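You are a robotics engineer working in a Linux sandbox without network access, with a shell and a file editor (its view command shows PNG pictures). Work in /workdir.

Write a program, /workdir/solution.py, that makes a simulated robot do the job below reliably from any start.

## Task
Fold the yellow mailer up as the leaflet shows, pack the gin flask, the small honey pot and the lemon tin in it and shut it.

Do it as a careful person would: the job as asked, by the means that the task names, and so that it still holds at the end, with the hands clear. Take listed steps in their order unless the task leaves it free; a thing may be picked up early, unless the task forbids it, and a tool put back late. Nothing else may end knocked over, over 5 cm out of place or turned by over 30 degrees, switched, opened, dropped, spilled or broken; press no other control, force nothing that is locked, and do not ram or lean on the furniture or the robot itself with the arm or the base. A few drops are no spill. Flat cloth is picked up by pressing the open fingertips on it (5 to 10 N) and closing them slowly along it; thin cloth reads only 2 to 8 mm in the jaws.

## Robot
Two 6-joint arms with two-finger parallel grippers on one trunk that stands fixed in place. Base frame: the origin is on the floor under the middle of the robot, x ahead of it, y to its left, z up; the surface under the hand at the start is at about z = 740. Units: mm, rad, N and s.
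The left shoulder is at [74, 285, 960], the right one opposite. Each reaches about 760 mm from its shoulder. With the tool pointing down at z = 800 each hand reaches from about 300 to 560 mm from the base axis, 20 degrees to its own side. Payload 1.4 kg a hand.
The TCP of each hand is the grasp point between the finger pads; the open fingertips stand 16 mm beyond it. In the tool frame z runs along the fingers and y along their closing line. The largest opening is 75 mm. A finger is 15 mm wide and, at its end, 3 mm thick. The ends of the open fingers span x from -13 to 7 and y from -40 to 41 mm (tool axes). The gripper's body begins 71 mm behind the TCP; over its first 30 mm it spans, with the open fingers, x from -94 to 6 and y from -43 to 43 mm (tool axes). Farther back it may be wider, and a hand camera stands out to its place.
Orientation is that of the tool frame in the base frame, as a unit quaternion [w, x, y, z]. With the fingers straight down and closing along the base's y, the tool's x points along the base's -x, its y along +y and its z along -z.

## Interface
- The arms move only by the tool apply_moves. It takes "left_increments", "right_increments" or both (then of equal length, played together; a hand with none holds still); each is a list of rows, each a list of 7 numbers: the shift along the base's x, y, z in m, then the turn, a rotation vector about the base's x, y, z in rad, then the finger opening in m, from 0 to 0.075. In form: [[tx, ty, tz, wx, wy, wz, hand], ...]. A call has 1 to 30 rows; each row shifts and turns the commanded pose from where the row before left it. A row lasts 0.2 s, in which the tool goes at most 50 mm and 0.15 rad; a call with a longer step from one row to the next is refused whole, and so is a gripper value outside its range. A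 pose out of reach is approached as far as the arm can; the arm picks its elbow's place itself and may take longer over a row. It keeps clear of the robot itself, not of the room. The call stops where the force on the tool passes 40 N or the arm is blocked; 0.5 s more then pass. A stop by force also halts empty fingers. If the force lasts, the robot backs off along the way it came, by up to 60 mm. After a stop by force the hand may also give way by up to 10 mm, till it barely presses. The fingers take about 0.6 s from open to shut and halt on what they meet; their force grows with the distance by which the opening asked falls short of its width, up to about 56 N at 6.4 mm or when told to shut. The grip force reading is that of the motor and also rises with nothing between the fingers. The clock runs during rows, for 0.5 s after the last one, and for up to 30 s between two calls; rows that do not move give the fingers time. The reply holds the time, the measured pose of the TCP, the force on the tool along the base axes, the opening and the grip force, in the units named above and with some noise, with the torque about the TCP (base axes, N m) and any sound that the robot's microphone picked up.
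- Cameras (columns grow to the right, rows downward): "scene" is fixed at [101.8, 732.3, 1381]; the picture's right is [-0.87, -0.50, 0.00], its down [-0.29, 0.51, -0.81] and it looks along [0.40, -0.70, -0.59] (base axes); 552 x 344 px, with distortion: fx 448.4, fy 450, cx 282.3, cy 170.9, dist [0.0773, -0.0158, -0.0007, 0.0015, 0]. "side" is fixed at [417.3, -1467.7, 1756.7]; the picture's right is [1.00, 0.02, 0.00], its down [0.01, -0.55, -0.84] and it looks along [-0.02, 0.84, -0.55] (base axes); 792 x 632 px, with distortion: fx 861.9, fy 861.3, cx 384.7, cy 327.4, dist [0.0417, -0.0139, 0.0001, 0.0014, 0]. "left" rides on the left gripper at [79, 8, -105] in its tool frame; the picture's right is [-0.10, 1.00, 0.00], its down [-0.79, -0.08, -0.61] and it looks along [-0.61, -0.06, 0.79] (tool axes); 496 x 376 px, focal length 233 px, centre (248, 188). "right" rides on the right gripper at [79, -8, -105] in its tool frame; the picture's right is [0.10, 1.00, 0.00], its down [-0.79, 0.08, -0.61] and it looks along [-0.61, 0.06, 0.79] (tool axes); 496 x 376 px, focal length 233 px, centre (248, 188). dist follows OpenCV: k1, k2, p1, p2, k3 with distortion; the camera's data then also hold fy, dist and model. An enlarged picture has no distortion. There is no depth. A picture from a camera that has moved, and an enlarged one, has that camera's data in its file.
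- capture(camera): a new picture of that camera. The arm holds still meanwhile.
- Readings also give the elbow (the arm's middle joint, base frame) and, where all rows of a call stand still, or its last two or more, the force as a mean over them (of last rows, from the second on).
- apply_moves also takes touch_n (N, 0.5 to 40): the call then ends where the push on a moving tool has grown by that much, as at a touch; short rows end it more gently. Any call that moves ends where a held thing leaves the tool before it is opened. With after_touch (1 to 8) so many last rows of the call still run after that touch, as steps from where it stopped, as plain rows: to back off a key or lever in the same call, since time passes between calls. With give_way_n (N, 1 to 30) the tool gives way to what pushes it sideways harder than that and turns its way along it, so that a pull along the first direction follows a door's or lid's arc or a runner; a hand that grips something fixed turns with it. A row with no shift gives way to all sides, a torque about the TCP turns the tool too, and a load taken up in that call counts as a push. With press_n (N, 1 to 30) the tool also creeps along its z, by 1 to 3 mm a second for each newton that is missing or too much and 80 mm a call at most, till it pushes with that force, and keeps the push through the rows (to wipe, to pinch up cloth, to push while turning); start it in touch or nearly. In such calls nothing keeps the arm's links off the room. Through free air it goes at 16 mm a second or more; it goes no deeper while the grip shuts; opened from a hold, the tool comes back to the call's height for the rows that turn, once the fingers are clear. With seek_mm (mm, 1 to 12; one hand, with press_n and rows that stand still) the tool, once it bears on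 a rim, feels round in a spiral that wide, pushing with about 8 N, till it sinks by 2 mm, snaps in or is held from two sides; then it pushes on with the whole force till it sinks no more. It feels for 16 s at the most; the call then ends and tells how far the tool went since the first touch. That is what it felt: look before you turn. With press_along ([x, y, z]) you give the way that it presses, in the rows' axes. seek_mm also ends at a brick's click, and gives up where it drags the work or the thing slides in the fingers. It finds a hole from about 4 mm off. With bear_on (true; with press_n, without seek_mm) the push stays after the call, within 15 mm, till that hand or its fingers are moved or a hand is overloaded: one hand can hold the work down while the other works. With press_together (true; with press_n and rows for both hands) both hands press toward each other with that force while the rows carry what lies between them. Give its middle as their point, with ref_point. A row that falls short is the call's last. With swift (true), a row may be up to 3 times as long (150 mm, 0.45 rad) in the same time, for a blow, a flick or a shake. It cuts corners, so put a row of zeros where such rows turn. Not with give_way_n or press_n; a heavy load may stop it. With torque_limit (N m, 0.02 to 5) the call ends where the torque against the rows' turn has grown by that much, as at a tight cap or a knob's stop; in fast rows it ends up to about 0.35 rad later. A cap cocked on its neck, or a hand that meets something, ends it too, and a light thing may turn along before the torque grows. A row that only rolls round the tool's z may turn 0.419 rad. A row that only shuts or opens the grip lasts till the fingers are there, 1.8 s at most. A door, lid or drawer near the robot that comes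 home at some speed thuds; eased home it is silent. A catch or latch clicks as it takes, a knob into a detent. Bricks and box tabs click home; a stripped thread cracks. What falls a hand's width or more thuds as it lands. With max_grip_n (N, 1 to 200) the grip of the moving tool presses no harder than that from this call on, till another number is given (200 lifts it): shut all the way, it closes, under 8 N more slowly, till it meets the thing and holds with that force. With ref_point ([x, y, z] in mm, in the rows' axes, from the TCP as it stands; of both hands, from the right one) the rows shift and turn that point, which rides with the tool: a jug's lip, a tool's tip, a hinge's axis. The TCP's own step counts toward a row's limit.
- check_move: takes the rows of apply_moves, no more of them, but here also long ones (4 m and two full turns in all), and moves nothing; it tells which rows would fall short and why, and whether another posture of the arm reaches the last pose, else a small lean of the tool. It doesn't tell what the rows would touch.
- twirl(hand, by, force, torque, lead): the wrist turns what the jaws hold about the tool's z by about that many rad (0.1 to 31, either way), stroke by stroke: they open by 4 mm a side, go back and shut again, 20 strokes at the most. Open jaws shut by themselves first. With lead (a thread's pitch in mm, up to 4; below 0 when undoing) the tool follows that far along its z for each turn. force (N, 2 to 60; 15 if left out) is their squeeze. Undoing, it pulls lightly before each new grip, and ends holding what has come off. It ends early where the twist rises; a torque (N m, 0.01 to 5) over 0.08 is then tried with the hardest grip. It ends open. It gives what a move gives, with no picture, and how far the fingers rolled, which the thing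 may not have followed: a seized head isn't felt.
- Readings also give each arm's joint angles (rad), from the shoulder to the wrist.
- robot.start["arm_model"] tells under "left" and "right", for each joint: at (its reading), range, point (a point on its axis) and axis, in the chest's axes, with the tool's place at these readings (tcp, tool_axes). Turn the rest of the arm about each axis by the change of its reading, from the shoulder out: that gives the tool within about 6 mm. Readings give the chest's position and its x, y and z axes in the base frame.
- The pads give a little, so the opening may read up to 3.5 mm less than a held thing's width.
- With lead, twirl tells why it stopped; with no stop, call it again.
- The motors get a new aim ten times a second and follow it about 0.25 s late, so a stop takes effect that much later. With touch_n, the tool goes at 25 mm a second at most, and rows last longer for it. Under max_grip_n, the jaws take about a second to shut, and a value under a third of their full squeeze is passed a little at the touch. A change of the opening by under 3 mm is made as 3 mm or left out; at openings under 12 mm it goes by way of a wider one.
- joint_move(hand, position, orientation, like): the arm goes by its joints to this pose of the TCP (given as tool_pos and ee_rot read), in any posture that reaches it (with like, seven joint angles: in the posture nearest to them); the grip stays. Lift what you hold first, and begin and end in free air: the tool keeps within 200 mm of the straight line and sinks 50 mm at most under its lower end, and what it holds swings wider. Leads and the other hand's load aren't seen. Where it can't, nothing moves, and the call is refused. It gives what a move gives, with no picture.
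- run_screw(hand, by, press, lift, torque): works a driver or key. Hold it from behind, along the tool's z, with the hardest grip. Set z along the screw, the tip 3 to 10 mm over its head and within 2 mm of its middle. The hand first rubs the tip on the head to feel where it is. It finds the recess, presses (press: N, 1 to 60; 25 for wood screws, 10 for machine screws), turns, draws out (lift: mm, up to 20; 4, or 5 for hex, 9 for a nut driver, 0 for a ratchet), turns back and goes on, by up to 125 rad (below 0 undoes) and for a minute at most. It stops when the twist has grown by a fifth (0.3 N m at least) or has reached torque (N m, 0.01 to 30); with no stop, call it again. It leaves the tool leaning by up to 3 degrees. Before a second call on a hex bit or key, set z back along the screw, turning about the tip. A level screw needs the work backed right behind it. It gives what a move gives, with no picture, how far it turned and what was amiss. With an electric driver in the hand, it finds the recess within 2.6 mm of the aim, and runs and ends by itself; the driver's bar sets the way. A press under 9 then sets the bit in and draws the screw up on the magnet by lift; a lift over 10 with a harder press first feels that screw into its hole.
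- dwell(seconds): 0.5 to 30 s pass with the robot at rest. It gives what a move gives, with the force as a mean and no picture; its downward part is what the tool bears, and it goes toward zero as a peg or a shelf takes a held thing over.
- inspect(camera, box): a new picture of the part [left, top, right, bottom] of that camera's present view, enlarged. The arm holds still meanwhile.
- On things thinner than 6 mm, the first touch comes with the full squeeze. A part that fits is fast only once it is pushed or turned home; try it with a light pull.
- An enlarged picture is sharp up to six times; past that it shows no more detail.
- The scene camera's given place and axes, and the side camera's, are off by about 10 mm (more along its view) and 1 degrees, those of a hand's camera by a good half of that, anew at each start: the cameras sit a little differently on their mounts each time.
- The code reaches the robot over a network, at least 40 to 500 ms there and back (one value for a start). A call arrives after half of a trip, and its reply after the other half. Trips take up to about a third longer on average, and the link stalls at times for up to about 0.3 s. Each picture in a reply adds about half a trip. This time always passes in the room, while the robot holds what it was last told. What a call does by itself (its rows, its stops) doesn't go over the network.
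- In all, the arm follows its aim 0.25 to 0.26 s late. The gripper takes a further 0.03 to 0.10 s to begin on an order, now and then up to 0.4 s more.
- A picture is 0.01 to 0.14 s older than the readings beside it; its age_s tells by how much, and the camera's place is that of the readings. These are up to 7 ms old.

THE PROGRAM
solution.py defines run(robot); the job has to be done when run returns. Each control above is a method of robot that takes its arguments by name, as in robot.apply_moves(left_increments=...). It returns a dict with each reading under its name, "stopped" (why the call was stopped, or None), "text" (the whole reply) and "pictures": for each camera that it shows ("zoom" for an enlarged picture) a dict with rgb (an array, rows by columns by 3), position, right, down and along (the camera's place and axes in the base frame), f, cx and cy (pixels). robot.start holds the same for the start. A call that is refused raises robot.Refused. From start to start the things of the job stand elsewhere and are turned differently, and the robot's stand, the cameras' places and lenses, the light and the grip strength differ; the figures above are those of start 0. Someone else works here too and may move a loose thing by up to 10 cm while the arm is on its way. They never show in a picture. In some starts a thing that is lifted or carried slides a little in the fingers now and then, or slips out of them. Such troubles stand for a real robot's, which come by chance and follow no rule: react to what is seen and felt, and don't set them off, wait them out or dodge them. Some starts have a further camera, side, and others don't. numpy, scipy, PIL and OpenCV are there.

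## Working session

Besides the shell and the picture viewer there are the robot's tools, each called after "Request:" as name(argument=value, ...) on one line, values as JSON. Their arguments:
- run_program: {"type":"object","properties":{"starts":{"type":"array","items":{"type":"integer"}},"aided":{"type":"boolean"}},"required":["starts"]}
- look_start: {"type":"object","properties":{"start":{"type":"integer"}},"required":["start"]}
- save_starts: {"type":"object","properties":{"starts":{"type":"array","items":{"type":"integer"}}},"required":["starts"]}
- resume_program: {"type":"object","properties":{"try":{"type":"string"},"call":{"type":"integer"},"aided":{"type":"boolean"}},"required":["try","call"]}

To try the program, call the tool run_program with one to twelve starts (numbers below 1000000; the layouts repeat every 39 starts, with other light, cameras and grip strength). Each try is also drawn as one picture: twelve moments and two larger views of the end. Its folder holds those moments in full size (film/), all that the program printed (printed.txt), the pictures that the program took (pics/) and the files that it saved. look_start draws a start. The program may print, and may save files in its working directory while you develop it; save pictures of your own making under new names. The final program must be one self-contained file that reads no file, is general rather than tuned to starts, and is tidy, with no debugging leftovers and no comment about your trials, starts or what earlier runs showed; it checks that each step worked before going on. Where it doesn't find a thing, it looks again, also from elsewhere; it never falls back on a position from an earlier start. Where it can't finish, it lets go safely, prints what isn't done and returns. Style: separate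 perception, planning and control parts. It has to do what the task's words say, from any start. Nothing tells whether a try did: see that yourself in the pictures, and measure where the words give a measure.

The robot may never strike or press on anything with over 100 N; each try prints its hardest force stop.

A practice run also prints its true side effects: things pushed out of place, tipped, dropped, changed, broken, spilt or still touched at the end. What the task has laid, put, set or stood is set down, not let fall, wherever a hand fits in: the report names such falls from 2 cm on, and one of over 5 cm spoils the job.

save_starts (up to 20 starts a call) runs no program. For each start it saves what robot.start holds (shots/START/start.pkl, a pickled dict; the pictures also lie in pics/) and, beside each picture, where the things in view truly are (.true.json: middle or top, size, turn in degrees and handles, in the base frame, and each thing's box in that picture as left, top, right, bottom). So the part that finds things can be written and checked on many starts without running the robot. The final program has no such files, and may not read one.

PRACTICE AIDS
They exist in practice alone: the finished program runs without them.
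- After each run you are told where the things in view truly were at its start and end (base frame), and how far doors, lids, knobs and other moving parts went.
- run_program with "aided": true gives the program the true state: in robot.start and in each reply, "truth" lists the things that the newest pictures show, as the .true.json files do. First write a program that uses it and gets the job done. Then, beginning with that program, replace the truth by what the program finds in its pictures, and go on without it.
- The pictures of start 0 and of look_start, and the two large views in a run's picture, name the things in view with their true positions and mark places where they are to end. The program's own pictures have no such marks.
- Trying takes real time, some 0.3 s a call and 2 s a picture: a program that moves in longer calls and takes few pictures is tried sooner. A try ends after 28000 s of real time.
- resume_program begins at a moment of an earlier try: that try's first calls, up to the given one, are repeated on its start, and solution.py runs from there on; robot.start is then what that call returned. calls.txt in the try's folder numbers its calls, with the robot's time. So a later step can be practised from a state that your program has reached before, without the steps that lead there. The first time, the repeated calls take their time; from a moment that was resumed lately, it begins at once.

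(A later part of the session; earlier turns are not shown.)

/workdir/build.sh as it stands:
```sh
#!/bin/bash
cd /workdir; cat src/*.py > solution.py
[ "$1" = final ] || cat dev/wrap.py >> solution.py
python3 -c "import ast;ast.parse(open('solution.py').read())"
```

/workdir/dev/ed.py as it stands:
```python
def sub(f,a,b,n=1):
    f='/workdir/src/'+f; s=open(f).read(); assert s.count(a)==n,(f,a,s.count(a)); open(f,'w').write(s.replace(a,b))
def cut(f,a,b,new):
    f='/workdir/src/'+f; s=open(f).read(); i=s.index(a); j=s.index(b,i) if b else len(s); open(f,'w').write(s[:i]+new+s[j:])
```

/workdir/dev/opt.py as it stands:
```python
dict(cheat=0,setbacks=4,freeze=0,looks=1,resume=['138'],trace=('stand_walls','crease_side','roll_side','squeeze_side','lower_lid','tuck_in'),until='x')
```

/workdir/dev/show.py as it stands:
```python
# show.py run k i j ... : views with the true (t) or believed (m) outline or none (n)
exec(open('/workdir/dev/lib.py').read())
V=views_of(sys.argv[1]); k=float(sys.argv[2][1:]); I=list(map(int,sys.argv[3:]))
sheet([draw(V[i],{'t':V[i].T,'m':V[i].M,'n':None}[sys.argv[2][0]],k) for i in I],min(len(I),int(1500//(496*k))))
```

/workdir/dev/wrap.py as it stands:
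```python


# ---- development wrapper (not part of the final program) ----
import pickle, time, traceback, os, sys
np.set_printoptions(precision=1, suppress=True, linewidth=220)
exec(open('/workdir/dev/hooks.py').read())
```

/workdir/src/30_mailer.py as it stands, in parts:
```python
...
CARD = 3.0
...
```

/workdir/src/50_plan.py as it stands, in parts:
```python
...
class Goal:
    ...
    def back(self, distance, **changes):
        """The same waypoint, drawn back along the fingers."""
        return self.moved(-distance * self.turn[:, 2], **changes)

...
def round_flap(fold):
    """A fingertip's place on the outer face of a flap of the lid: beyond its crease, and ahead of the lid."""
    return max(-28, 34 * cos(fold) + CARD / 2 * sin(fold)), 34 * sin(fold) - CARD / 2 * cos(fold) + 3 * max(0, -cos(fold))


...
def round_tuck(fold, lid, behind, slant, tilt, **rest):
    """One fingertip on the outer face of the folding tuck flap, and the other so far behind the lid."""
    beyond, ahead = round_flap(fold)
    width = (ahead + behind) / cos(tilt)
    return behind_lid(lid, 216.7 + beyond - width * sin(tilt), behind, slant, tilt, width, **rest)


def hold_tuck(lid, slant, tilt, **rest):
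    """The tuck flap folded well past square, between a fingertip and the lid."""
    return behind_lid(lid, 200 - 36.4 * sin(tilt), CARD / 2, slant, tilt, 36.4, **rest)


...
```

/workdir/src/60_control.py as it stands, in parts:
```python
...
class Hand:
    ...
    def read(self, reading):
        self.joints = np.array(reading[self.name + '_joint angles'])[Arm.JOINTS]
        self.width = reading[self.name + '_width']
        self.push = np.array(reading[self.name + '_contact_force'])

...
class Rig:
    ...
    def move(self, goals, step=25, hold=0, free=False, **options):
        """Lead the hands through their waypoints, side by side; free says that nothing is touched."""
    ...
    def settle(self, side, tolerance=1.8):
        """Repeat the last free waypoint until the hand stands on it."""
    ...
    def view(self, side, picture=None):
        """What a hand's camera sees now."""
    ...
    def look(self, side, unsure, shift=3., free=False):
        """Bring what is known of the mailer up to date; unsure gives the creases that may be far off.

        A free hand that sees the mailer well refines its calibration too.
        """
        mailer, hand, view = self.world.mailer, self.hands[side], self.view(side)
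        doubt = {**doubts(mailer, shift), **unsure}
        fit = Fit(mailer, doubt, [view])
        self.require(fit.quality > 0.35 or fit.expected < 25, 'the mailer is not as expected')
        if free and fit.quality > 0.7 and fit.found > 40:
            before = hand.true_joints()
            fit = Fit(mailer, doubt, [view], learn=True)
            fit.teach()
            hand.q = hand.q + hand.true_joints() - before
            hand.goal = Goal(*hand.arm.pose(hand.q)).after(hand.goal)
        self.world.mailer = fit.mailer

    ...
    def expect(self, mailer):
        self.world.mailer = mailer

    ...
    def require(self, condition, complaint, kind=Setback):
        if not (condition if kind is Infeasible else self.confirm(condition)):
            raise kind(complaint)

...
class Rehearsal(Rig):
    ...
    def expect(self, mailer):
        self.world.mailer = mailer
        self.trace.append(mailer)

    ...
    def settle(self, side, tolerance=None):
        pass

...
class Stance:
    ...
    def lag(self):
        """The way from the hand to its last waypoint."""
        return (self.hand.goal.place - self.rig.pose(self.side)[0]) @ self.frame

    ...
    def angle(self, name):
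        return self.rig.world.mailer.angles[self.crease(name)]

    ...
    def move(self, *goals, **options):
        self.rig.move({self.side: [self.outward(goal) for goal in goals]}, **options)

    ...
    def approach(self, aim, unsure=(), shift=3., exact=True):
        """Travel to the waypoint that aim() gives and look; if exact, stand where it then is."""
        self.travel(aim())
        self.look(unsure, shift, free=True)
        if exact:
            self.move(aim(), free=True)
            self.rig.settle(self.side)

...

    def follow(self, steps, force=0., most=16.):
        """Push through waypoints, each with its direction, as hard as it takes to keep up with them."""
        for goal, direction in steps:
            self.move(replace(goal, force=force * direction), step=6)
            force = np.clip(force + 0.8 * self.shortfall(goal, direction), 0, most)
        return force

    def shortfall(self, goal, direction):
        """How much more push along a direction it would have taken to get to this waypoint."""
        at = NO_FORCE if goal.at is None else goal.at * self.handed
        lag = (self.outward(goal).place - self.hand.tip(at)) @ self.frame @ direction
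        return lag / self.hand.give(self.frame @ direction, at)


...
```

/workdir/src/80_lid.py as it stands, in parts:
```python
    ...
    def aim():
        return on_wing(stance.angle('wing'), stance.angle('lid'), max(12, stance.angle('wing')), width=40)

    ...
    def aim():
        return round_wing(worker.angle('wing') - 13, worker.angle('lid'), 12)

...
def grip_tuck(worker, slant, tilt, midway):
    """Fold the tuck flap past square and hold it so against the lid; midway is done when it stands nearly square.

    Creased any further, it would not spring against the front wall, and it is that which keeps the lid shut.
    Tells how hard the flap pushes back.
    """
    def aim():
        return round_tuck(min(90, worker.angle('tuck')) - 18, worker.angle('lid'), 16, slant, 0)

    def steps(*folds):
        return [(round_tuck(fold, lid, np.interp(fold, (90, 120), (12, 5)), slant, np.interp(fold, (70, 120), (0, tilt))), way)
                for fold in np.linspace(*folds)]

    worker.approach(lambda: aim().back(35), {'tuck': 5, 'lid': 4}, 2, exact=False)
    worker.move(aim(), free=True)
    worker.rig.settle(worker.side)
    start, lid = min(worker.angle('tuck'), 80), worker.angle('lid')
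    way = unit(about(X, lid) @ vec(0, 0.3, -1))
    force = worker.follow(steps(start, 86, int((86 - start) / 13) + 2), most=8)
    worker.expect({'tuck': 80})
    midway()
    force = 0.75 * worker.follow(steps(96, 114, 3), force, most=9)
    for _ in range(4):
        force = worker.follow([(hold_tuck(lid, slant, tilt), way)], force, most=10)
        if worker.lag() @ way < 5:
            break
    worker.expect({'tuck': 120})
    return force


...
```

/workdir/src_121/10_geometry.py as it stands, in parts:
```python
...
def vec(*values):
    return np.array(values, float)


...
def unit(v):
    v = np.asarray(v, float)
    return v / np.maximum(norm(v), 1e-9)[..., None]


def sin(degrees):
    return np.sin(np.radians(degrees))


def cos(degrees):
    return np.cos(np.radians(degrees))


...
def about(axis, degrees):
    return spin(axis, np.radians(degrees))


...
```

```bash
cd /workdir; sed -n 140,399p src/50_plan.py
```

```text
    reach = np.tile(distances, len(turns) // len(distances))[:, None]
    places = target - reach * (turns @ unit(vec(-0.4, 0, 1))) - turns @ arm.camera[0]
    return places, turns

def attitudes(side, yaw, pitch):
    """Hand orientations to look from, those nearest to the given one first."""
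    triples = itertools.product((0, 30, -30, 50, 70, 90, -60), (10, 25, 40, -10), (0, 25, -25))
    triples = sorted(triples, key=lambda t: abs(t[0] - yaw) + 1.5 * abs(t[1] - pitch) + 1.5 * abs(t[2]))
    return [tool(side * yaw, pitch, side * roll) for yaw, pitch, roll in triples]


# ======================================================================================
# Planning: where to lay the mailer and the things
# ======================================================================================

def pose_gap(a, b):
    """How far apart two poses of the mailer are, roughly in mm at its rim."""
    return norm(a[..., :2] - b[..., :2]) + 3 * np.abs(wrap(a[..., 2] - b[..., 2]))


def pose_line(a, b):
    """Poses that lead from a to b."""
    change = np.r_[b[:2] - a[:2], wrap(b[2] - a[2])]
    return a + change * np.linspace(0, 1, int(pose_gap(a, b) / 22) + 2)[1:, None]


def placed(points, poses):
    """Points of the mailer's frame, at each of these poses."""
    return points @ np.swapaxes(about(Z, poses[:, 2]), 1, 2) + (poses * [1, 1, 0] + (TABLE + CARD / 2) * Z)[:, None]


def pose_room(world, poses):
    """The room that the mailer, folded as it is, has at each pose: to the fixtures and on the counter."""
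    corners = np.vstack([np.vstack([o, (o + np.roll(o, 1, 0)) / 2]) for o in world.mailer.at(0, 0, 0).outlines()])
    rim = placed(corners - (TABLE + CARD / 2) * Z, poses)
    support = placed(PANELS['base'][3], poses)[..., 0].min(1) - world.counter[0] + 25
    return np.minimum(clearance(rim, 0, world.fixtures + [TRUNK]), support)


def poses_near(world, wanted, spacing):
    """The poses at which the mailer has room, those nearest to the wanted one first."""
    spans = (-60, 101, 20), (-200, 121, 25), (-40, 41, 10)
    offsets = np.array(list(itertools.product(*(np.arange(low, high, step * spacing) for low, high, step in spans))), float)
    poses = wanted + offsets
    poses = poses[np.argsort(pose_gap(poses, wanted) + 0.5 * np.abs(offsets[:, 0]))]
    for chunk in np.array_split(poses, len(poses) // 64):
        yield from chunk[pose_room(world, chunk) > 14 * spacing]


def slides(world, target):
    """Ways to slide the mailer to a pose without meeting a fixture, as arrays of poses; the shortest first."""
    start = world.mailer.pose
    least = min(6, pose_room(world, start[None])[0] - 1)
    middle = pose_line(start, target)
    middle = middle[len(middle) // 2]
    stops = [middle + offset for offset in itertools.product(range(-120, 81, 40), range(-160, 161, 40), (-30, 0, 30))]
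    stops += [np.r_[start[:2], target[2]], np.r_[target[:2], start[2]]]
    stops.sort(key=lambda stop: pose_gap(start, stop) + pose_gap(stop, target))
    for legs in [[target]] + [[stop, target] for stop in stops]:
        poses = np.vstack([pose_line(a, b) for a, b in zip([start] + legs, legs)])
        if pose_room(world, poses).min() >= least:
            yield poses


def grasp_of(thing, yaw, pitch):
    """The hand round a thing; for the flask, yaw counts from the way its cap points."""
    flask = thing.name == 'flask'
    middle = thing.foot + about(Z, thing.yaw) @ vec(-7 * flask, 0, thing.size[2] / 2 + 1)
    return Goal(middle, tool(yaw + thing.yaw * flask, pitch), min(OPEN, thing.size[1] + 24), at=-6 * Z)


def grips_of(name, side, pitches):
    yaws = (0, 180) if name == 'flask' else side * vec(15, 45, -15, 75, -45, 105)
    return [(yaw, pitch) for pitch in pitches for yaw in yaws]


class Load:
    """A held thing: where it was taken from, and how it sits in the hand that took it at this pose."""

    def __init__(self, thing, place, turn):
        self.thing, self.turn, self.foot = thing, turn, (thing.foot - place) @ turn * [1, 0, 1]
        counts, inner = np.ceil(thing.size / 20).astype(int), thing.size / 2 - 9
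        points = np.array(list(itertools.product(*map(np.linspace, -inner, inner, counts + 1))))
        if thing.name != 'flask':
            points[:, :2] *= np.minimum(inner[0] / np.maximum(norm(points[:, :2]), 1), 1)[:, None]
        block = thing.block()
        self.points = self.foot + (points @ block.turn.T + block.centre - thing.foot) @ turn

    def spheres(self, place, turn):
        return np.insert(place[..., None, :] + self.points @ np.swapaxes(turn, -1, -2), 3, 9, -1)


def room_for(thing, swept):
    """The gap between a thing and some spheres."""
    return (thing.block().distance(swept[:, :3]) - swept[:, 3]).min(initial=1e3)


def parking_places(world, thing, swept, busy):
    """Free places for a thing, clear of the swept spheres and best well away from the busy point."""
    spots = np.array([(x, y, TABLE) for x in range(230, 600, 25) for y in range(-550, 551, 25)], float)
    spots = spots[world.on_counter(spots, 30 + thing.size[0] / 2)]
    radius = norm(thing.size[:2]) / 2
    spots = spots[clearance(spots[:, None] + 15 * Z, radius, world.solids(but=thing.name)) > 35]
    cost = norm(spots - thing.foot) + np.abs(spots[:, 0] - 380) + 4 * np.maximum(370 - norm(spots[:, :2] - busy), 0)
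    for spot in spots[np.argsort(cost)]:
        if (norm(swept[:, :2] - spot[:2]) - swept[:, 3]).min(initial=1e3) > radius + 20:
            yield spot


# ======================================================================================
# Planning: hand poses on the mailer, in its frame and for its right end
# ======================================================================================

@dataclass
class Goal:
    """A waypoint of a hand; what is left out stays. at is the point of the hand that goes to place."""
    place: np.ndarray = None
    turn: np.ndarray = None
    width: float = None
    force: np.ndarray = None
    at: np.ndarray = None

    def __post_init__(self):
        for name in ('place', 'force', 'at'):
            if getattr(self, name) is not None:
                setattr(self, name, np.asarray(getattr(self, name), float))

    def after(self, last):
        """This waypoint in full, for the point between the fingertips."""
        turn = last.turn if self.turn is None else self.turn
        place = last.place if self.place is None else self.place - (0 if self.at is None else turn @ self.at)
        return Goal(place, turn, last.width if self.width is None else self.width,
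                    last.force if self.force is None else self.force)

    def moved(self, shift, **changes):
        return replace(self, place=self.place + shift, **changes)

    def back(self, distance, **changes):
        """The same waypoint, drawn back along the fingers."""
        return self.moved(-distance * self.turn[:, 2], **changes)

    def swung(self, point, axis, degrees, **changes):
        turn = about(axis, degrees)
        return replace(self, place=point + turn @ (self.place - point), turn=turn @ self.turn, **changes)


NO_FORCE = np.zeros(3)


def resting(side):
    return Goal((320, -300 * side, 950), tool(0, 10), OPEN, NO_FORCE)


def facing(yaw=0, pitch=0, roll=0):
    """As tool, for a hand that faces the lid."""
    return tool(yaw + 90, pitch, roll)


def leaning(pitch, roll):
    return about(Y, roll) @ facing(0, pitch)


def on_panel(name, angles, point, along, camera, **rest):
    """Fingertips at a point of a panel's flat coordinates, with the fingers and the camera in its plane."""
    turn, origin = folded(name, angles)
    return Goal(origin + turn @ vec(*point), turn @ axes(vec(*along, 0), vec(*camera, 0)), **rest)


def outside_of(name, angles, point, gap=CARD / 2):
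    """A point just off a panel's outer face, and the direction that folds the panel further."""
    turn, origin = folded(name, angles)
    return origin + turn @ vec(*point, -gap), turn[:, 2]


def round_crease(crease, y, angle, radius, inward=0., onward=0., gap=0., **rest):
    """A fingertip on an arc about a crease along y, pushing toward the crease and along the arc."""
    out, ahead = vec(cos(angle), 0, sin(angle)), vec(-sin(angle), 0, cos(angle))
    return Goal(vec(crease, y, 0) + radius * out - gap * ahead, force=onward * ahead - inward * out, **rest)


def on_ear(wall, rise, fold, pitch, along=26, up=24):
    """A pinch on the upright ear of the front (-1) or back (1) wall, which has risen by some degrees."""
    place = (90 + up * cos(fold), wall * (54 + along * cos(rise) - up * sin(rise)), along * sin(rise) + up * cos(rise))
    return Goal(place, facing(0, pitch), 30, at=-2 * Z)


def on_front_wall(rise, x, slant, width=None):
    """A pinch on the front wall's free edge, with the hand slanted toward the wall's end."""
    return on_panel('front', {'front': rise}, (x, -96, 0), (-sin(slant), cos(slant)), (1, 0), width=width)


def on_inner_wall(outer, top, inner, radius, gap=CARD / 2):
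    return outside_of('innerR', {'outerR': outer, 'topR': top, 'innerR': inner}, (158.2 + radius, 0), gap)


def outer_tip_at(place, roll, width, **rest):
    """The outer finger's lowest corner at a place beside the middle of a side wall."""
    return Goal(np.asarray(place) - 4 * Y, leaning(35, roll), width, at=(5, -width / 2, 0), **rest)


def astride_wall(outer, inner, **rest):
    """The outer fingertip at one place and the inner one at another."""
    span = inner - np.asarray(outer)
    return outer_tip_at(outer, bearing(-span[0], span[2]), norm(span), **rest)



def on_wing(fold, lid=0, twist=None, at=(100, 176), slant=62, **rest):
    """A pinch on a wing, from above and outside; twist is the fold that the hand is turned for, if another."""
    def pinch(angle):
        return on_panel('wingR', {'back': 90, 'lid': lid, 'wingR': angle}, (*at, 0),
                        (-sin(slant), -cos(slant)), (cos(slant), -sin(slant)), **rest)

    return replace(pinch(fold), turn=pinch(fold if twist is None else twist).turn)


def round_flap(fold):
    """A fingertip's place on the outer face of a flap of the lid: beyond its crease, and ahead of the lid."""
    return max(-28, 34 * cos(fold) + CARD / 2 * sin(fold)), 34 * sin(fold) - CARD / 2 * cos(fold) + 3 * max(0, -cos(fold))


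def round_wing(fold, lid, behind, **rest):
    """One fingertip on the outer face of a folding wing, and the other so far behind the lid."""
    beyond, ahead = round_flap(fold)
    return on_panel('lid', {'back': 90, 'lid': lid}, (82 + beyond, 172, (ahead - behind) / 2),
                    (-sin(66), -cos(66)), (cos(66), -sin(66)), width=ahead + behind, **rest)


def on_tuck(fold, lid, twist=None, **rest):
    """A pinch on the tuck flap, as on_wing."""
    def pinch(angle):
        return on_panel('tuck', {'back': 90, 'lid': lid, 'tuck': angle}, (38, 248, 0),
                        (-cos(70), -sin(70)), (sin(70), -cos(70)), **rest)

    return replace(pinch(fold), turn=pinch(fold if twist is None else twist).turn)


def behind_lid(lid, along, gap, slant, tilt, width, **rest):
    """The rear fingertip just off the lid's outer face; the fingers slant toward its middle and tilt away from its plane."""
    angles = {'back': 90, 'lid': lid}
    attitude = about(X, lid + 90 - tilt) @ axes(vec(-sin(slant), -cos(slant), 0), vec(cos(slant), -sin(slant), 0))
    return Goal(outside_of('lid', angles, (0, along), gap)[0], attitude, width, at=(5, -width / 2, 0), **rest)


def round_tuck(fold, lid, behind, slant, tilt, **rest):
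    """One fingertip on the outer face of the folding tuck flap, and the other so far behind the lid."""
    beyond, ahead = round_flap(fold)
    width = (ahead + behind) / cos(tilt)
    return behind_lid(lid, 216.7 + beyond - width * sin(tilt), behind, slant, tilt, width, **rest)


def hold_tuck(lid, slant, tilt, **rest):
    """The tuck flap folded well past square, between a fingertip and the lid."""
    return behind_lid(lid, 200 - 36.4 * sin(tilt), CARD / 2, slant, tilt, 36.4, **rest)


def on_lid(lid, gap=CARD / 2, weight=0., x=30):
    """Shut fingers on the lid near its front edge, bearing down on it."""
    place, _ = outside_of('lid', {'back': 90, 'lid': lid}, (x, 192), gap + 3 * cos(lid))
    return Goal(place, facing(90, 35), 0, -weight * Z, 4 * X)
```

```bash
cd /workdir; python3 - <<'E'
exec(open('/workdir/dev/ed.py').read())
sub('60_control.py',"self.require(fit.quality > 0.35 or fit.expected < 25, 'the mailer is not as expected')",
"self.require(fit.found > min(0.35 * fit.expected, 20 + 0.16 * fit.expected) or fit.expected < 25, 'the mailer is not as expected')")
E
echo "dict(cheat=0,setbacks=1,freeze=1,looks=1,resume=['138'],trace=('grip_tuck','lower_lid'),stop='lower_lid',until='x')" > dev/opt.py; ./build.sh; ls runs | tail -3; grep -h "^ *\. .*lower_li" runs/138_start{119,126,136,140}/log.txt | grep "tuck=1[01]" | cut -c1-120 | head
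```

```text
138_start142
138_start152
138_start154
  . 776 lower_li r -3,0,124 lag -1,9,6 w36.3 box -7,4,-0 lid=32 tuck=114
  . 777 lower_li r -3,-7,117 lag -1,3,2 w36.5  lid=37 tuck=116
```

Request:
resume_program(try="138_start152", call=772, aided=true)

```text
start 152: the program ran to its end; ended at 1929 s after 39 calls; force stops 1, the hardest at 40 N; side effects: kit box lid is still touched; picture: runs/139_start152/film.png
truly, at the start (base frame, mm): yellow mailer middle [234.0, -167.0, 742.0], turned -88.0 degrees; gin flask middle [378.0, 203.0, 751.0], turned -49.0 degrees; yellow mailer inside top [238.0, -167.0, 743.0], turned -88.0 degrees; small honey pot middle [451.0, -296.0, 757.0], turned 111.0 degrees; lemon tin middle [462.0, -382.0, 749.0], turned -125.0 degrees; yellow mailer left back ear middle [312.0, -50.0, 742.0], turned to 0.0 degrees (shut 90.0, open 0.0); yellow mailer left outer wall middle [230.0, -44.0, 742.0], turned to -0.0 degrees (shut 90.0, open 0.0); yellow mailer left wall top middle [229.0, -12.0, 742.0], turned to -0.0 degrees (shut 90.0, open 0.0); yellow mailer left inner wall middle [228.0, 20.0, 742.0], turned to -0.0 degrees (shut 90.0, open 0.0); yellow mailer right back ear middle [320.0, -277.0, 742.0], turned to -0.0 degrees (shut 90.0, open 0.0); yellow mailer left lid wing middle [396.0, -58.0, 742.0], turned to 0.0 degrees (shut 90.0, open 0.0); yellow mailer left front ear middle [149.0, -56.0, 741.0], turned to 0.0 degrees (shut 90.0, open 0.0); yellow mailer right inner wall middle [241.0, -353.0, 742.0], turned to -0.0 degrees (shut 90.0, open 0.0); yellow mailer right wall top middle [240.0, -321.0, 742.0], turned to -0.0 degrees (shut 90.0, open 0.0); yellow mailer back wall middle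 [318.0, -164.0, 742.0], turned to 0.0 degrees (shut 90.0, open 0.0); yellow mailer right lid wing middle [403.0, -264.0, 742.0], turned to -0.0 degrees (shut 90.0, open 0.0)
truly, at the end (base frame, mm): yellow mailer middle [400.0, 10.0, 741.0], turned -86.0 degrees; gin flask middle [422.0, 27.0, 754.0], turned -175.0 degrees; yellow mailer inside top [404.0, 10.0, 743.0], turned -86.0 degrees; small honey pot middle [372.0, 40.0, 759.0], turned 109.0 degrees; lemon tin middle [383.0, -42.0, 752.0], turned -131.0 degrees; yellow mailer lid middle [428.0, 12.0, 846.0], turned to 26.5 degrees (shut 90.0, open 0.0); yellow mailer tuck flap middle [382.0, 8.0, 904.0], turned to 33.7 degrees (shut 90.0, open 0.0); yellow mailer left lid wing middle [403.0, 91.0, 837.0], turned to 93.1 degrees (shut 90.0, open 0.0); yellow mailer back wall middle [453.0, 14.0, 771.0], turned to 91.3 degrees (shut 90.0, open 0.0); yellow mailer right lid wing middle [415.0, -71.0, 837.0], turned to 91.4 degrees (shut 90.0, open 0.0); yellow mailer left wall top middle [393.0, 100.0, 800.0], turned to 82.2 degrees (shut 90.0, open 0.0); yellow mailer left back ear middle [423.0, 102.0, 769.0], turned to 89.5 degrees (shut 90.0, open 0.0); yellow mailer left inner wall middle [393.0, 96.0, 772.0], turned to 97.0 degrees (shut 90.0, open 0.0); yellow mailer right wall top middle [407.0, -80.0, 800.0], turned to 80.3 degrees (shut 90.0, open 0.0); yellow mailer left outer wall middle [393.0, 103.0, 771.0], turned to 89.6 degrees (shut 90.0, open 0.0); yellow mailer front wall middle [346.0, 6.0, 770.0], turned to 89.7 degrees (shut 90.0, open 0.0)
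truly, parts that move: yellow mailer left back ear turns from 90 (shut) to 0 (open) degrees: 0 at the start, 0 to 172 on the way, 89.5 at the end; yellow mailer left outer wall turns from 90 (shut) to 0 (open) degrees: -0 at the start, -0 to 90.5 on the way, 89.6 at the end; yellow mailer left wall top turns from 90 (shut) to 0 (open) degrees: -0 at the start, -0 to 98.9 on the way, 82.2 at the end; yellow mailer left inner wall turns from 90 (shut) to 0 (open) degrees: -0 at the start, -0 to 112.2 on the way, 97 at the end; yellow mailer right back ear turns from 90 (shut) to 0 (open) degrees: -0 at the start, -0 to 172 on the way, 89.5 at the end; yellow mailer left lid wing turns from 90 (shut) to 0 (open) degrees: 0 at the start, 0 to 172 on the way, 93.1 at the end; yellow mailer left front ear turns from 90 (shut) to 0 (open) degrees: 0 at the start, 0 to 172 on the way, 89.5 at the end; yellow mailer right inner wall turns from 90 (shut) to 0 (open) degrees: -0 at the start, -0 to 112.3 on the way, 98.9 at the end
```

```bash
cd /workdir; cut -c1-190 runs/139_start152/log.txt; grep -h -m2 "^ *\. .*lower_li" runs/138_start{119,126,136,140}/log.txt | cut -c1-150; python3 dev/show.py 139_start152 t1.5 4
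```

```text
RESUME /workdir/runs/138_start152/s772.pkl 0.0020
772 DO shut_lid s=-1 s=42 t=14 0.3s
  775 v0 look pinch_wing l q0.43/179 d[ 0.8 -1.1 -0.2] tip[0. 0. 0.] err[ 2.4 -3.7 -0.1] 
  783 v1 look pinch_wing r q0.43/166 d[ 4.2 -0.7  0.9] tip[0. 0. 0.] err[ 5.7 -4.2  1.5] 
  791 v2 look grip_tuck l q0.99/141 d[-0.   2.8  0.1] tip[ 0.2 -0.8 -0.5] err[ 5.6 -1.5  0.9] 
  . 794 grip_tuc l 4,81,192 lag -0,-3,1 w30.0 box -6,2,-1 front=90 back=90 lid=-12 tuck=38 feR=90 beR=90 oR=90 tR=80 iR=99 wR=91 feL=90 beL=90 oL=90 tL=82 iL=97 wL=93
  . 795 grip_tuc l 4,79,191 lag -0,-4,-1 w35.1  tuck=44
  . 796 grip_tuc l 4,77,189 lag -0,-5,-3 w39.0  tuck=50
  . 797 grip_tuc l 4,75,186 lag -0,-6,-5 w41.7  tuck=56
  . 798 grip_tuc l 5,72,181 lag -1,-5,-6 w44.9  tuck=65
  . 799 grip_tuc l 5,74,173 lag -1,-9,-5 w44.9  tuck=72
  . 800 grip_tuc r 81,42,109 lag 0,-1,1 w19.9  lid=-2 tuck=50
  . 801 grip_tuc r 77,-12,125 lag 2,-1,-2 w19.9 
  . 802 grip_tuc l 1,66,158 lag 2,-3,3 w44.9  lid=5 tuck=44
  . 803 grip_tuc l 3,65,158 lag 1,-4,-2 w44.9 
  . 804 grip_tuc l 2,63,157 lag 1,-3,-7 w40.2 
  . 805 grip_tuc l 3,57,155 lag 1,-1,-9 w36.3  lid=8
  . 806 grip_tuc l 2,53,154 lag 2,3,-8 w36.3  lid=10
  . 807 grip_tuc l 2,52,153 lag 2,3,-7 w36.3 
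  . 808 grip_tuc l 2,51,152 lag 2,5,-6 w36.3 
END calls 811 cpu 1 clock 1929.2
  . 712 lower_li r 8,26,105 lag -12,-4,32 w36.7 box -6,-1,-2 lid=7 tuck=145 tR=85 iR=95 wR=92 wL=93
  . 713 lower_li r 10,21,104 lag -14,-11,25 w36.7 box -6,-5,-3 lid=4 tuck=142
  . 605 lower_li r -4,19,130 lag 0,4,7 w36.5 box 2,0,-2 front=90 lid=12 tuck=126 iR=98 wR=93 iL=98 wL=94
  . 606 lower_li r -5,17,128 lag 1,-7,2 w36.5  tuck=130
  . 650 lower_li r -2,18,133 lag -2,4,4 w36.8 box 2,1,-1 back=91 lid=12 tuck=126 iR=98 wR=93 iL=97 wL=94
  . 651 lower_li r -2,17,130 lag -2,-6,-0 w36.5  tuck=131
  . 724 lower_li r -1,21,129 lag -3,1,9 w36.5 box 5,-0,-1 front=90 lid=8 tuck=131 tR=82 iR=97 wR=93 tL=81 iL=98 wL=94
  . 725 lower_li r -1,16,126 lag -3,-6,4 w36.5  lid=12 tuck=132Traceback (most recent call last):
  File "/workdir/dev/show.py", line 4, in <module>
    sheet([draw(V[i],{'t':V[i].T,'m':V[i].M,'n':None}[sys.argv[2][0]],k) for i in I],min(len(I),int(1500//(496*k))))
                ~^^^
IndexError: list index out of range
```

View /workdir/runs/139_start152/film.png

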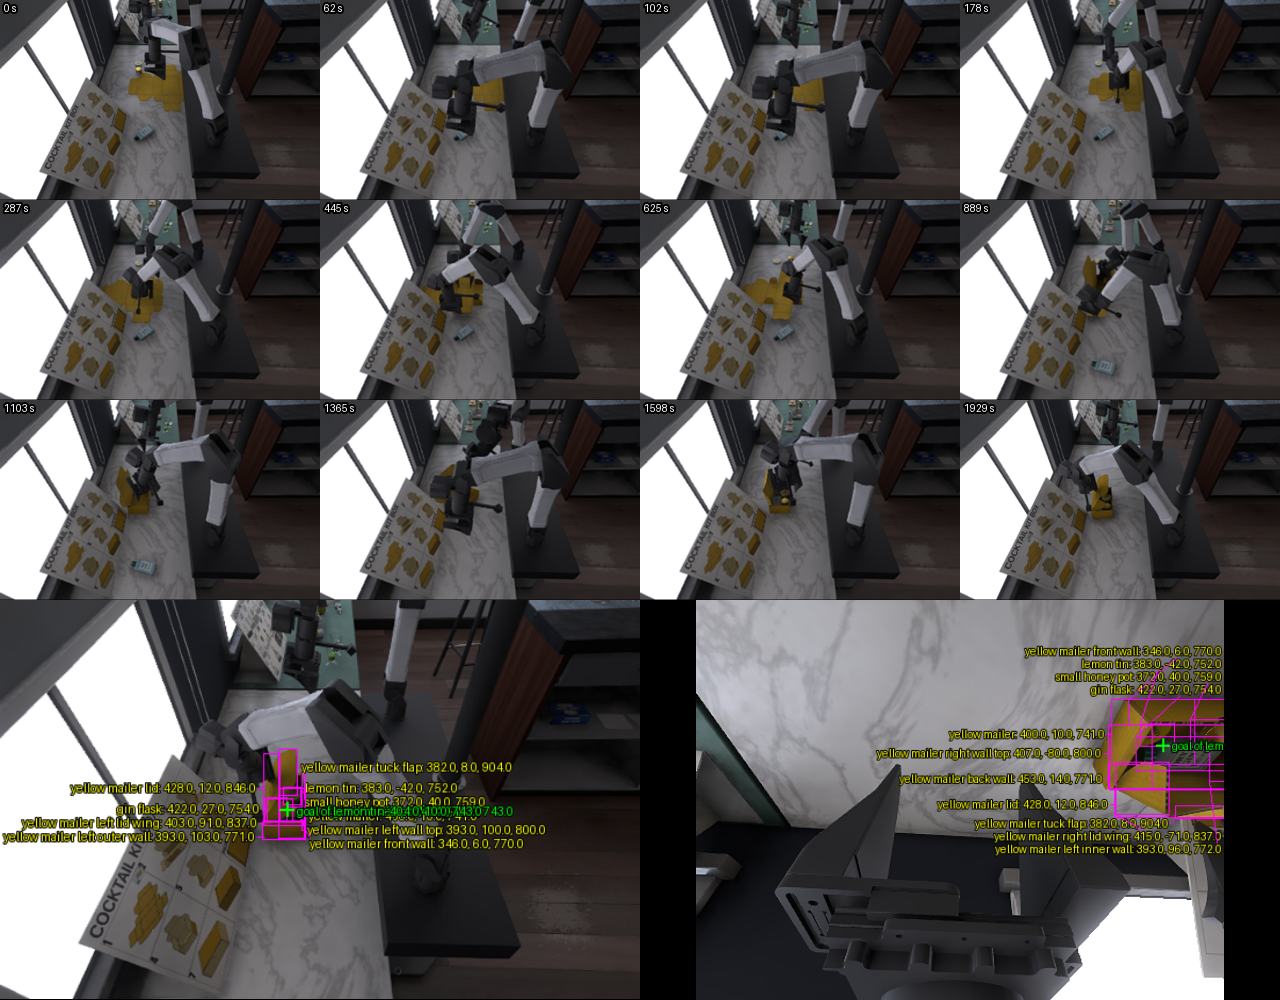

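```bash
cd /workdir; for f in $(grep -l "\. .* grip_tuc" runs/1[123]*/log.txt | tail -12); do echo $f; grep "\. .* grip_tuc" $f | head -12 | awk '/grip_tuc/{print}' | cut -c1-110 | sed -n '5,9p'; done 2>/dev/null | head -64
```

```text
runs/128_start2/log.txt
  . 657 grip_tuc r -5,48,174 lag 1,-4,-8 w47.0  tuck=73
  . 658 grip_tuc r -5,46,165 lag 1,-4,-8 w44.0  tuck=86
  . 659 grip_tuc r -5,46,164 lag 1,-4,-15 w40.3 
  . 660 grip_tuc r -5,44,162 lag 1,-4,-18 w34.4  tuck=88
runs/129_start44/log.txt
  . 679 grip_tuc r -8,50,174 lag 3,-7,-7 w47.0  tuck=73
  . 680 grip_tuc l -80,36,108 lag -1,-1,-2 w20.0  lid=3
  . 681 grip_tuc l -82,-19,123 lag -1,1,-4 w20.0 
  . 682 grip_tuc r -8,42,166 lag 4,1,-6 w47.0  tuck=80
  . 683 grip_tuc r -7,41,159 lag 3,1,-5 w44.0  tuck=91
runs/129_start45/log.txt
  . 639 grip_tuc r -4,52,172 lag -0,-5,-4 w45.0  tuck=77
  . 640 grip_tuc l -80,41,105 lag 0,-3,1 w20.2  tuck=75
  . 641 grip_tuc l -82,-14,120 lag -0,-2,-1 w20.2 
  . 642 grip_tuc r -4,43,165 lag -0,3,-4 w45.1  lid=4 tuck=81
  . 643 grip_tuc r -4,41,159 lag -0,3,-5 w42.2  tuck=91
runs/129_start49/log.txt
  . 719 grip_tuc r -5,51,177 lag 1,-7,-9 w46.8  tuck=68
  . 720 grip_tuc l -78,38,109 lag -2,-3,-3 w20.0  tuck=66
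  . 721 grip_tuc l -83,-18,117 lag 1,-0,2 w20.0 
  . 722 grip_tuc r -5,43,167 lag 1,0,-7 w47.0  lid=3 tuck=78
  . 723 grip_tuc r -6,42,161 lag 2,1,-7 w43.2  tuck=90
runs/129_start50/log.txt
  . 905 grip_tuc r -6,52,177 lag 2,-8,-9 w46.9  tuck=68
  . 906 grip_tuc l -78,38,107 lag -1,-2,-2 w20.0  lid=2 tuck=63
  . 907 grip_tuc l -81,-16,117 lag -1,-2,1 w20.0 
  . 908 grip_tuc r -6,44,168 lag 2,-1,-8 w46.9  lid=5 tuck=71
  . 909 grip_tuc r -5,42,163 lag 1,-1,-8 w43.0  tuck=82
runs/129_start52/log.txt
  . 736 grip_tuc r -6,52,176 lag 1,-9,-9 w46.9  tuck=69
  . 737 grip_tuc l -79,36,109 lag -1,-1,-3 w20.1  lid=2 tuck=65
  . 738 grip_tuc l -83,-16,118 lag 1,-3,0 w20.1 
  . 739 grip_tuc r -5,44,168 lag 1,-1,-8 w47.0  lid=5 tuck=73
  . 740 grip_tuc r -5,43,163 lag 1,-1,-8 w43.2  tuck=84
runs/129_start53/log.txt
  . 742 grip_tuc r -6,49,181 lag 2,-6,-6 w44.8  tuck=65
  . 743 grip_tuc r -6,47,172 lag 2,-4,-5 w44.9  tuck=77
  . 744 grip_tuc l -82,36,106 lag 1,-2,0 w20.0 
  . 745 grip_tuc l -81,-19,123 lag 0,1,-2 w20.2 
  . 746 grip_tuc r -6,41,165 lag 1,1,-5 w45.0  lid=3 tuck=83
runs/129_start54/log.txt
  . 703 grip_tuc r -6,51,176 lag 2,-6,-8 w46.8  tuck=71
  . 704 grip_tuc l -79,40,107 lag -1,-4,-2 w20.2 
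  . 705 grip_tuc l -82,-16,119 lag -1,-1,-1 w20.2 
  . 706 grip_tuc r -6,43,166 lag 2,1,-6 w44.2  lid=2 tuck=82
  . 707 grip_tuc r -6,42,159 lag 2,1,-4 w44.2  tuck=94
runs/129_start55/log.txt
  . 641 grip_tuc r -6,51,181 lag 2,-8,-6 w44.8  tuck=64
  . 642 grip_tuc r -5,49,174 lag 1,-6,-6 w44.8  tuck=75
  . 643 grip_tuc l -83,32,105 lag -0,-0,1 w20.2  lid=2
  . 644 grip_tuc l -83,-20,122 lag 0,-1,-0 w20.2 
  . 645 grip_tuc r -4,41,165 lag 0,1,-5 w45.1  lid=4 tuck=83
runs/129_start56/log.txt
  . 577 grip_tuc r -6,50,175 lag 2,-6,-8 w46.8  tuck=73
  . 578 grip_tuc l -79,37,107 lag -1,-2,-1 w20.0  tuck=71
  . 579 grip_tuc l -80,-17,121 lag -2,-2,-1 w20.0 
  . 580 grip_tuc r -5,43,166 lag 1,1,-5 w47.0  lid=3 tuck=81
  . 581 grip_tuc r -6,41,158 lag 2,2,-3 w43.1  tuck=94
runs/129_start59/log.txt
  . 643 grip_tuc r -5,53,175 lag 1,-8,-8 w46.7  tuck=69
  . 644 grip_tuc l -80,31,107 lag -0,-2,-1 w20.1  tuck=66
  . 645 grip_tuc l -80,-23,121 lag 0,-1,-1 w20.1  lid=2
  . 646 grip_tuc r -5,44,167 lag 1,1,-7 w44.1  lid=4 tuck=75
```

```bash
cd /workdir; python3 - <<'E'
exec(open('/workdir/dev/ed.py').read())
cut('60_control.py',"    def follow(self, steps","    def shortfall",'''    def follow(self, steps, force=0., most=16., within=np.inf):
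        """Push through waypoints, each with its direction, as hard as it takes to keep up with them.

        The last one is repeated a few times while the hand is not within so many mm of it.
        """
        for count, (goal, direction) in enumerate(steps + steps[-1:] * 3, 1):
            self.move(replace(goal, force=force * direction), step=6)
            force = np.clip(force + 0.8 * self.shortfall(goal, direction), 0, most)
            if count >= len(steps) and self.lag() @ direction < within:
                break
        return force

''')
cut('80_lid.py',"    def steps(*folds):\n        return [(round_tuck","    worker.expect({'tuck': 120})",'''    def way(fold):
        return unit(about(X, lid) @ vec(0, np.interp(fold, (40, 75, 96), (-0.4, 0, 0.3)), -1))

    def steps(*folds):
        return [(round_tuck(fold, lid, np.interp(fold, (90, 120), (12, 5)), slant, np.interp(fold, (70, 120), (0, tilt))), way(fold))
                for fold in np.linspace(*folds)]

    worker.approach(lambda: aim().back(35), {'tuck': 5, 'lid': 4}, 2, exact=False)
    worker.move(aim(), free=True)
    worker.rig.settle(worker.side)
    start, lid = min(worker.angle('tuck'), 80), worker.angle('lid')
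    force = worker.follow(steps(start, 88, int((88 - start) / 13) + 2), most=10, within=3.5)
    worker.expect({'tuck': 80})
    midway()
    force = 0.75 * worker.follow(steps(96, 114, 3), force, most=10)
    force = worker.follow([(hold_tuck(lid, slant, tilt), way(120))], force, most=10, within=5)
''')
sub('80_lid.py',"    worker.expect({'tuck': 120})\n","    worker.expect({'tuck': 120})\n    worker.rig.view(worker.side)\n")
E
./build.sh; grep -n "def view" src/60_control.py
```

```text
225:    def view(self, side, picture=None):
```

```bash
cd /workdir; python3 - <<'E'
exec(open('/workdir/dev/ed.py').read())
sub('80_lid.py',"    worker.rig.view(worker.side)\n","")
E
cat > dev/extra.py <<'E'
_grip_tuck=grip_tuck
def grip_tuck(worker,*a):
    f=_grip_tuck(worker,*a)
    if type(worker.rig) is Rig: worker.rig.view(worker.side); log('  grip force %.1f'%f,worker.rig.robot.last[worker.hand.name+'_gripper_force'],worker.hand.width)
    return f
E
echo "dict(cheat=0,setbacks=1,freeze=1,looks=1,resume=['138'],trace=('grip_tuck','lower_lid','tuck_in'),extra=1,until='x')" > dev/opt.py; ./build.sh
```

```text
(no output)
```

Request:
resume_program(try="138_start152", call=772, aided=true)

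```text
start 152: the program ran to its end; ended at 1919 s after 41 calls; force stops 0; side effects: kit box flap is still touched; picture: runs/140_start152/film.png
truly, at the start (base frame, mm): yellow mailer middle [234.0, -167.0, 742.0], turned -88.0 degrees; gin flask middle [378.0, 203.0, 751.0], turned -49.0 degrees; yellow mailer inside top [238.0, -167.0, 743.0], turned -88.0 degrees; small honey pot middle [451.0, -296.0, 757.0], turned 111.0 degrees; lemon tin middle [462.0, -382.0, 749.0], turned -125.0 degrees; yellow mailer left back ear middle [312.0, -50.0, 742.0], turned to 0.0 degrees (shut 90.0, open 0.0); yellow mailer left outer wall middle [230.0, -44.0, 742.0], turned to -0.0 degrees (shut 90.0, open 0.0); yellow mailer left wall top middle [229.0, -12.0, 742.0], turned to -0.0 degrees (shut 90.0, open 0.0); yellow mailer left inner wall middle [228.0, 20.0, 742.0], turned to -0.0 degrees (shut 90.0, open 0.0); yellow mailer right back ear middle [320.0, -277.0, 742.0], turned to -0.0 degrees (shut 90.0, open 0.0); yellow mailer left lid wing middle [396.0, -58.0, 742.0], turned to 0.0 degrees (shut 90.0, open 0.0); yellow mailer left front ear middle [149.0, -56.0, 741.0], turned to 0.0 degrees (shut 90.0, open 0.0); yellow mailer right inner wall middle [241.0, -353.0, 742.0], turned to -0.0 degrees (shut 90.0, open 0.0); yellow mailer right wall top middle [240.0, -321.0, 742.0], turned to -0.0 degrees (shut 90.0, open 0.0); yellow mailer back wall middle [318.0, -164.0, 742.0], turned to 0.0 degrees (shut 90.0, open 0.0); yellow mailer right lid wing middle [403.0, -264.0, 742.0], turned to -0.0 degrees (shut 90.0, open 0.0)
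truly, at the end (base frame, mm): yellow mailer middle [412.0, 10.0, 741.0], turned -83.0 degrees; gin flask middle [433.0, 28.0, 754.0], turned -172.0 degrees; yellow mailer inside top [416.0, 11.0, 743.0], turned -83.0 degrees; small honey pot middle [382.0, 39.0, 759.0], turned 112.0 degrees; lemon tin middle [397.0, -42.0, 752.0], turned -128.0 degrees; yellow mailer tuck flap middle [434.0, 13.0, 894.0], turned to 108.1 degrees (shut 90.0, open 0.0); yellow mailer lid middle [461.0, 16.0, 852.0], turned to 3.5 degrees (shut 90.0, open 0.0); yellow mailer right lid wing middle [450.0, -67.0, 851.0], turned to 91.4 degrees (shut 90.0, open 0.0); yellow mailer right wall top middle [422.0, -79.0, 800.0], turned to 80.3 degrees (shut 90.0, open 0.0); yellow mailer right inner wall middle [422.0, -76.0, 772.0], turned to 98.9 degrees (shut 90.0, open 0.0); yellow mailer left lid wing middle [431.0, 94.0, 851.0], turned to 93.2 degrees (shut 90.0, open 0.0); yellow mailer right outer wall middle [423.0, -83.0, 771.0], turned to 89.6 degrees (shut 90.0, open 0.0); yellow mailer front wall middle [358.0, 4.0, 770.0], turned to 89.7 degrees (shut 90.0, open 0.0); yellow mailer back wall middle [465.0, 17.0, 771.0], turned to 90.3 degrees (shut 90.0, open 0.0); yellow mailer left wall top middle [401.0, 100.0, 800.0], turned to 82.2 degrees (shut 90.0, open 0.0); yellow mailer left inner wall middle [401.0, 96.0, 772.0], turned to 97.0 degrees (shut 90.0, open 0.0)
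truly, parts that move: yellow mailer left back ear turns from 90 (shut) to 0 (open) degrees: 0 at the start, 0 to 0 on the way, 0 at the end; yellow mailer left outer wall turns from 90 (shut) to 0 (open) degrees: -0 at the start, -0 to 89.6 on the way, 89.6 at the end; yellow mailer left wall top turns from 90 (shut) to 0 (open) degrees: -0 at the start, -0 to 82.2 on the way, 82.2 at the end; yellow mailer left inner wall turns from 90 (shut) to 0 (open) degrees: -0 at the start, -0 to 97.1 on the way, 97 at the end; yellow mailer right back ear turns from 90 (shut) to 0 (open) degrees: -0 at the start, -0 to -0 on the way, -0 at the end; yellow mailer left lid wing turns from 90 (shut) to 0 (open) degrees: 0 at the start, 0 to 93.3 on the way, 93.2 at the end; yellow mailer left front ear turns from 90 (shut) to 0 (open) degrees: 0 at the start, 0 to 0 on the way, 0 at the end; yellow mailer right inner wall turns from 90 (shut) to 0 (open) degrees: -0 at the start, -0 to 98.9 on the way, 98.9 at the end
```

```bash
cd /workdir; cut -c1-190 runs/140_start152/log.txt; python3 dev/show.py 140_start152 t1.5 2 3
```

```text
RESUME /workdir/runs/138_start152/s772.pkl 0.0020
772 DO shut_lid s=-1 s=42 t=14 0.3s
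  775 v0 look pinch_wing l q0.43/182 d[-0.  -1.6 -0.1] tip[0. 0. 0.] err[ 1.6 -4.2 -0.1] 
  785 v1 look pinch_wing r q0.44/174 d[ 4.9 -0.2  0.9] tip[0. 0. 0.] err[ 5.5 -4.3  1.6] 
  793 v2 look grip_tuck l q0.99/134 d[0.5 2.7 0.6] tip[-0.1 -0.8 -0.5] err[ 5.9 -1.5  2.2] 
  . 796 grip_tuc l 4,81,192 lag -0,-2,1 w28.9 box -6,2,-2 front=90 back=90 lid=-12 tuck=37 feR=90 beR=90 oR=90 tR=80 iR=99 wR=91 feL=90 beL=90 oL=90 tL=82 iL=97 wL=93
  . 797 grip_tuc l 4,79,192 lag 0,-4,-2 w33.9  tuck=42
  . 798 grip_tuc l 4,75,188 lag -0,-3,-2 w39.0  tuck=54
  . 799 grip_tuc l 4,72,185 lag -1,-3,-4 w41.7  tuck=60
  . 800 grip_tuc l 6,72,179 lag -2,-5,-5 w44.9  tuck=68
  . 801 grip_tuc l 5,75,172 lag -1,-10,-5 w44.9  tuck=74
  . 802 grip_tuc l 5,76,171 lag -1,-11,-4 w44.9 
  . 803 grip_tuc l 4,75,169 lag -1,-10,-2 w44.9  tuck=79
  . 804 grip_tuc r 82,41,109 lag -1,-1,1 w19.9  lid=-8 tuck=76
  . 805 grip_tuc r 77,-11,126 lag 1,-2,-2 w19.9 
  . 806 grip_tuc l 3,63,163 lag 1,-0,-2 w44.9  lid=-5 tuck=83
  . 807 grip_tuc l 4,59,158 lag -0,2,-3 w42.1  lid=-2 tuck=90
  . 808 grip_tuc l 6,59,158 lag -2,1,-8 w39.4  lid=0
  . 809 grip_tuc l 6,53,157 lag -2,3,-11 w36.7  lid=2
  . 810 grip_tuc l 5,53,155 lag -2,2,-9 w36.7 
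  . 811 grip_tuc l 5,53,152 lag -2,3,-6 w37.1  tuck=100
  . 812 grip_tuc l 5,53,150 lag -1,3,-4 w37.1  tuck=108
Traceback (most recent call last):
  File "<string>", line 132, in run
  File "solution.py", line 2734, in run
    skill(rig)
    ~~~~~^^^^^
  File "solution.py", line 2491, in shut_lid
    spring = grip_tuck(worker, slant, tilt, partial(holder.release, 20, 55))
  File "<string>", line 4, in grip_tuck
KeyError: 'left_gripper_force'

END calls 813 cpu 1 clock None
```

View /workdir/v/a.png

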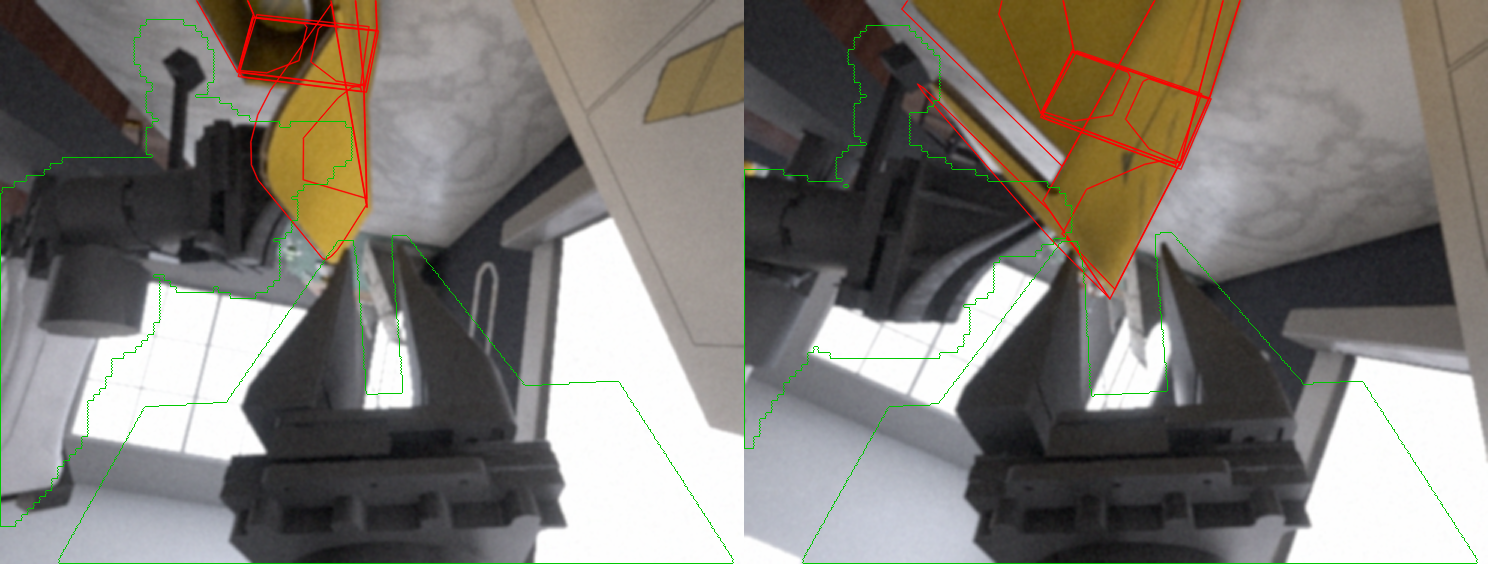

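```bash
cd /workdir; python3 - <<'E'
exec(open('/workdir/dev/ed.py').read())
sub('50_plan.py','def round_flap(fold):','def round_flap(fold, radius):')
sub('50_plan.py','return max(-28, 34 * cos(fold) + CARD / 2 * sin(fold)), 34 * sin(fold)','return max(-28, radius * cos(fold) + CARD / 2 * sin(fold)), radius * sin(fold)')
sub('50_plan.py','''    beyond, ahead = round_flap(fold)
    return on_panel''','''    beyond, ahead = round_flap(fold, 34)
    return on_panel''')
sub('50_plan.py','''    beyond, ahead = round_flap(fold)
    width''','''    beyond, ahead = round_flap(fold, 39)
    width''')
E
cat > dev/extra.py <<'E'
_grip_tuck=grip_tuck
def grip_tuck(worker,*a):
    f=_grip_tuck(worker,*a)
    if type(worker.rig) is Rig: worker.rig.view(worker.side); log('  grip force %.1f'%f,worker.hand.width)
    return f
E
./build.sh
```

```text
(no output)
```

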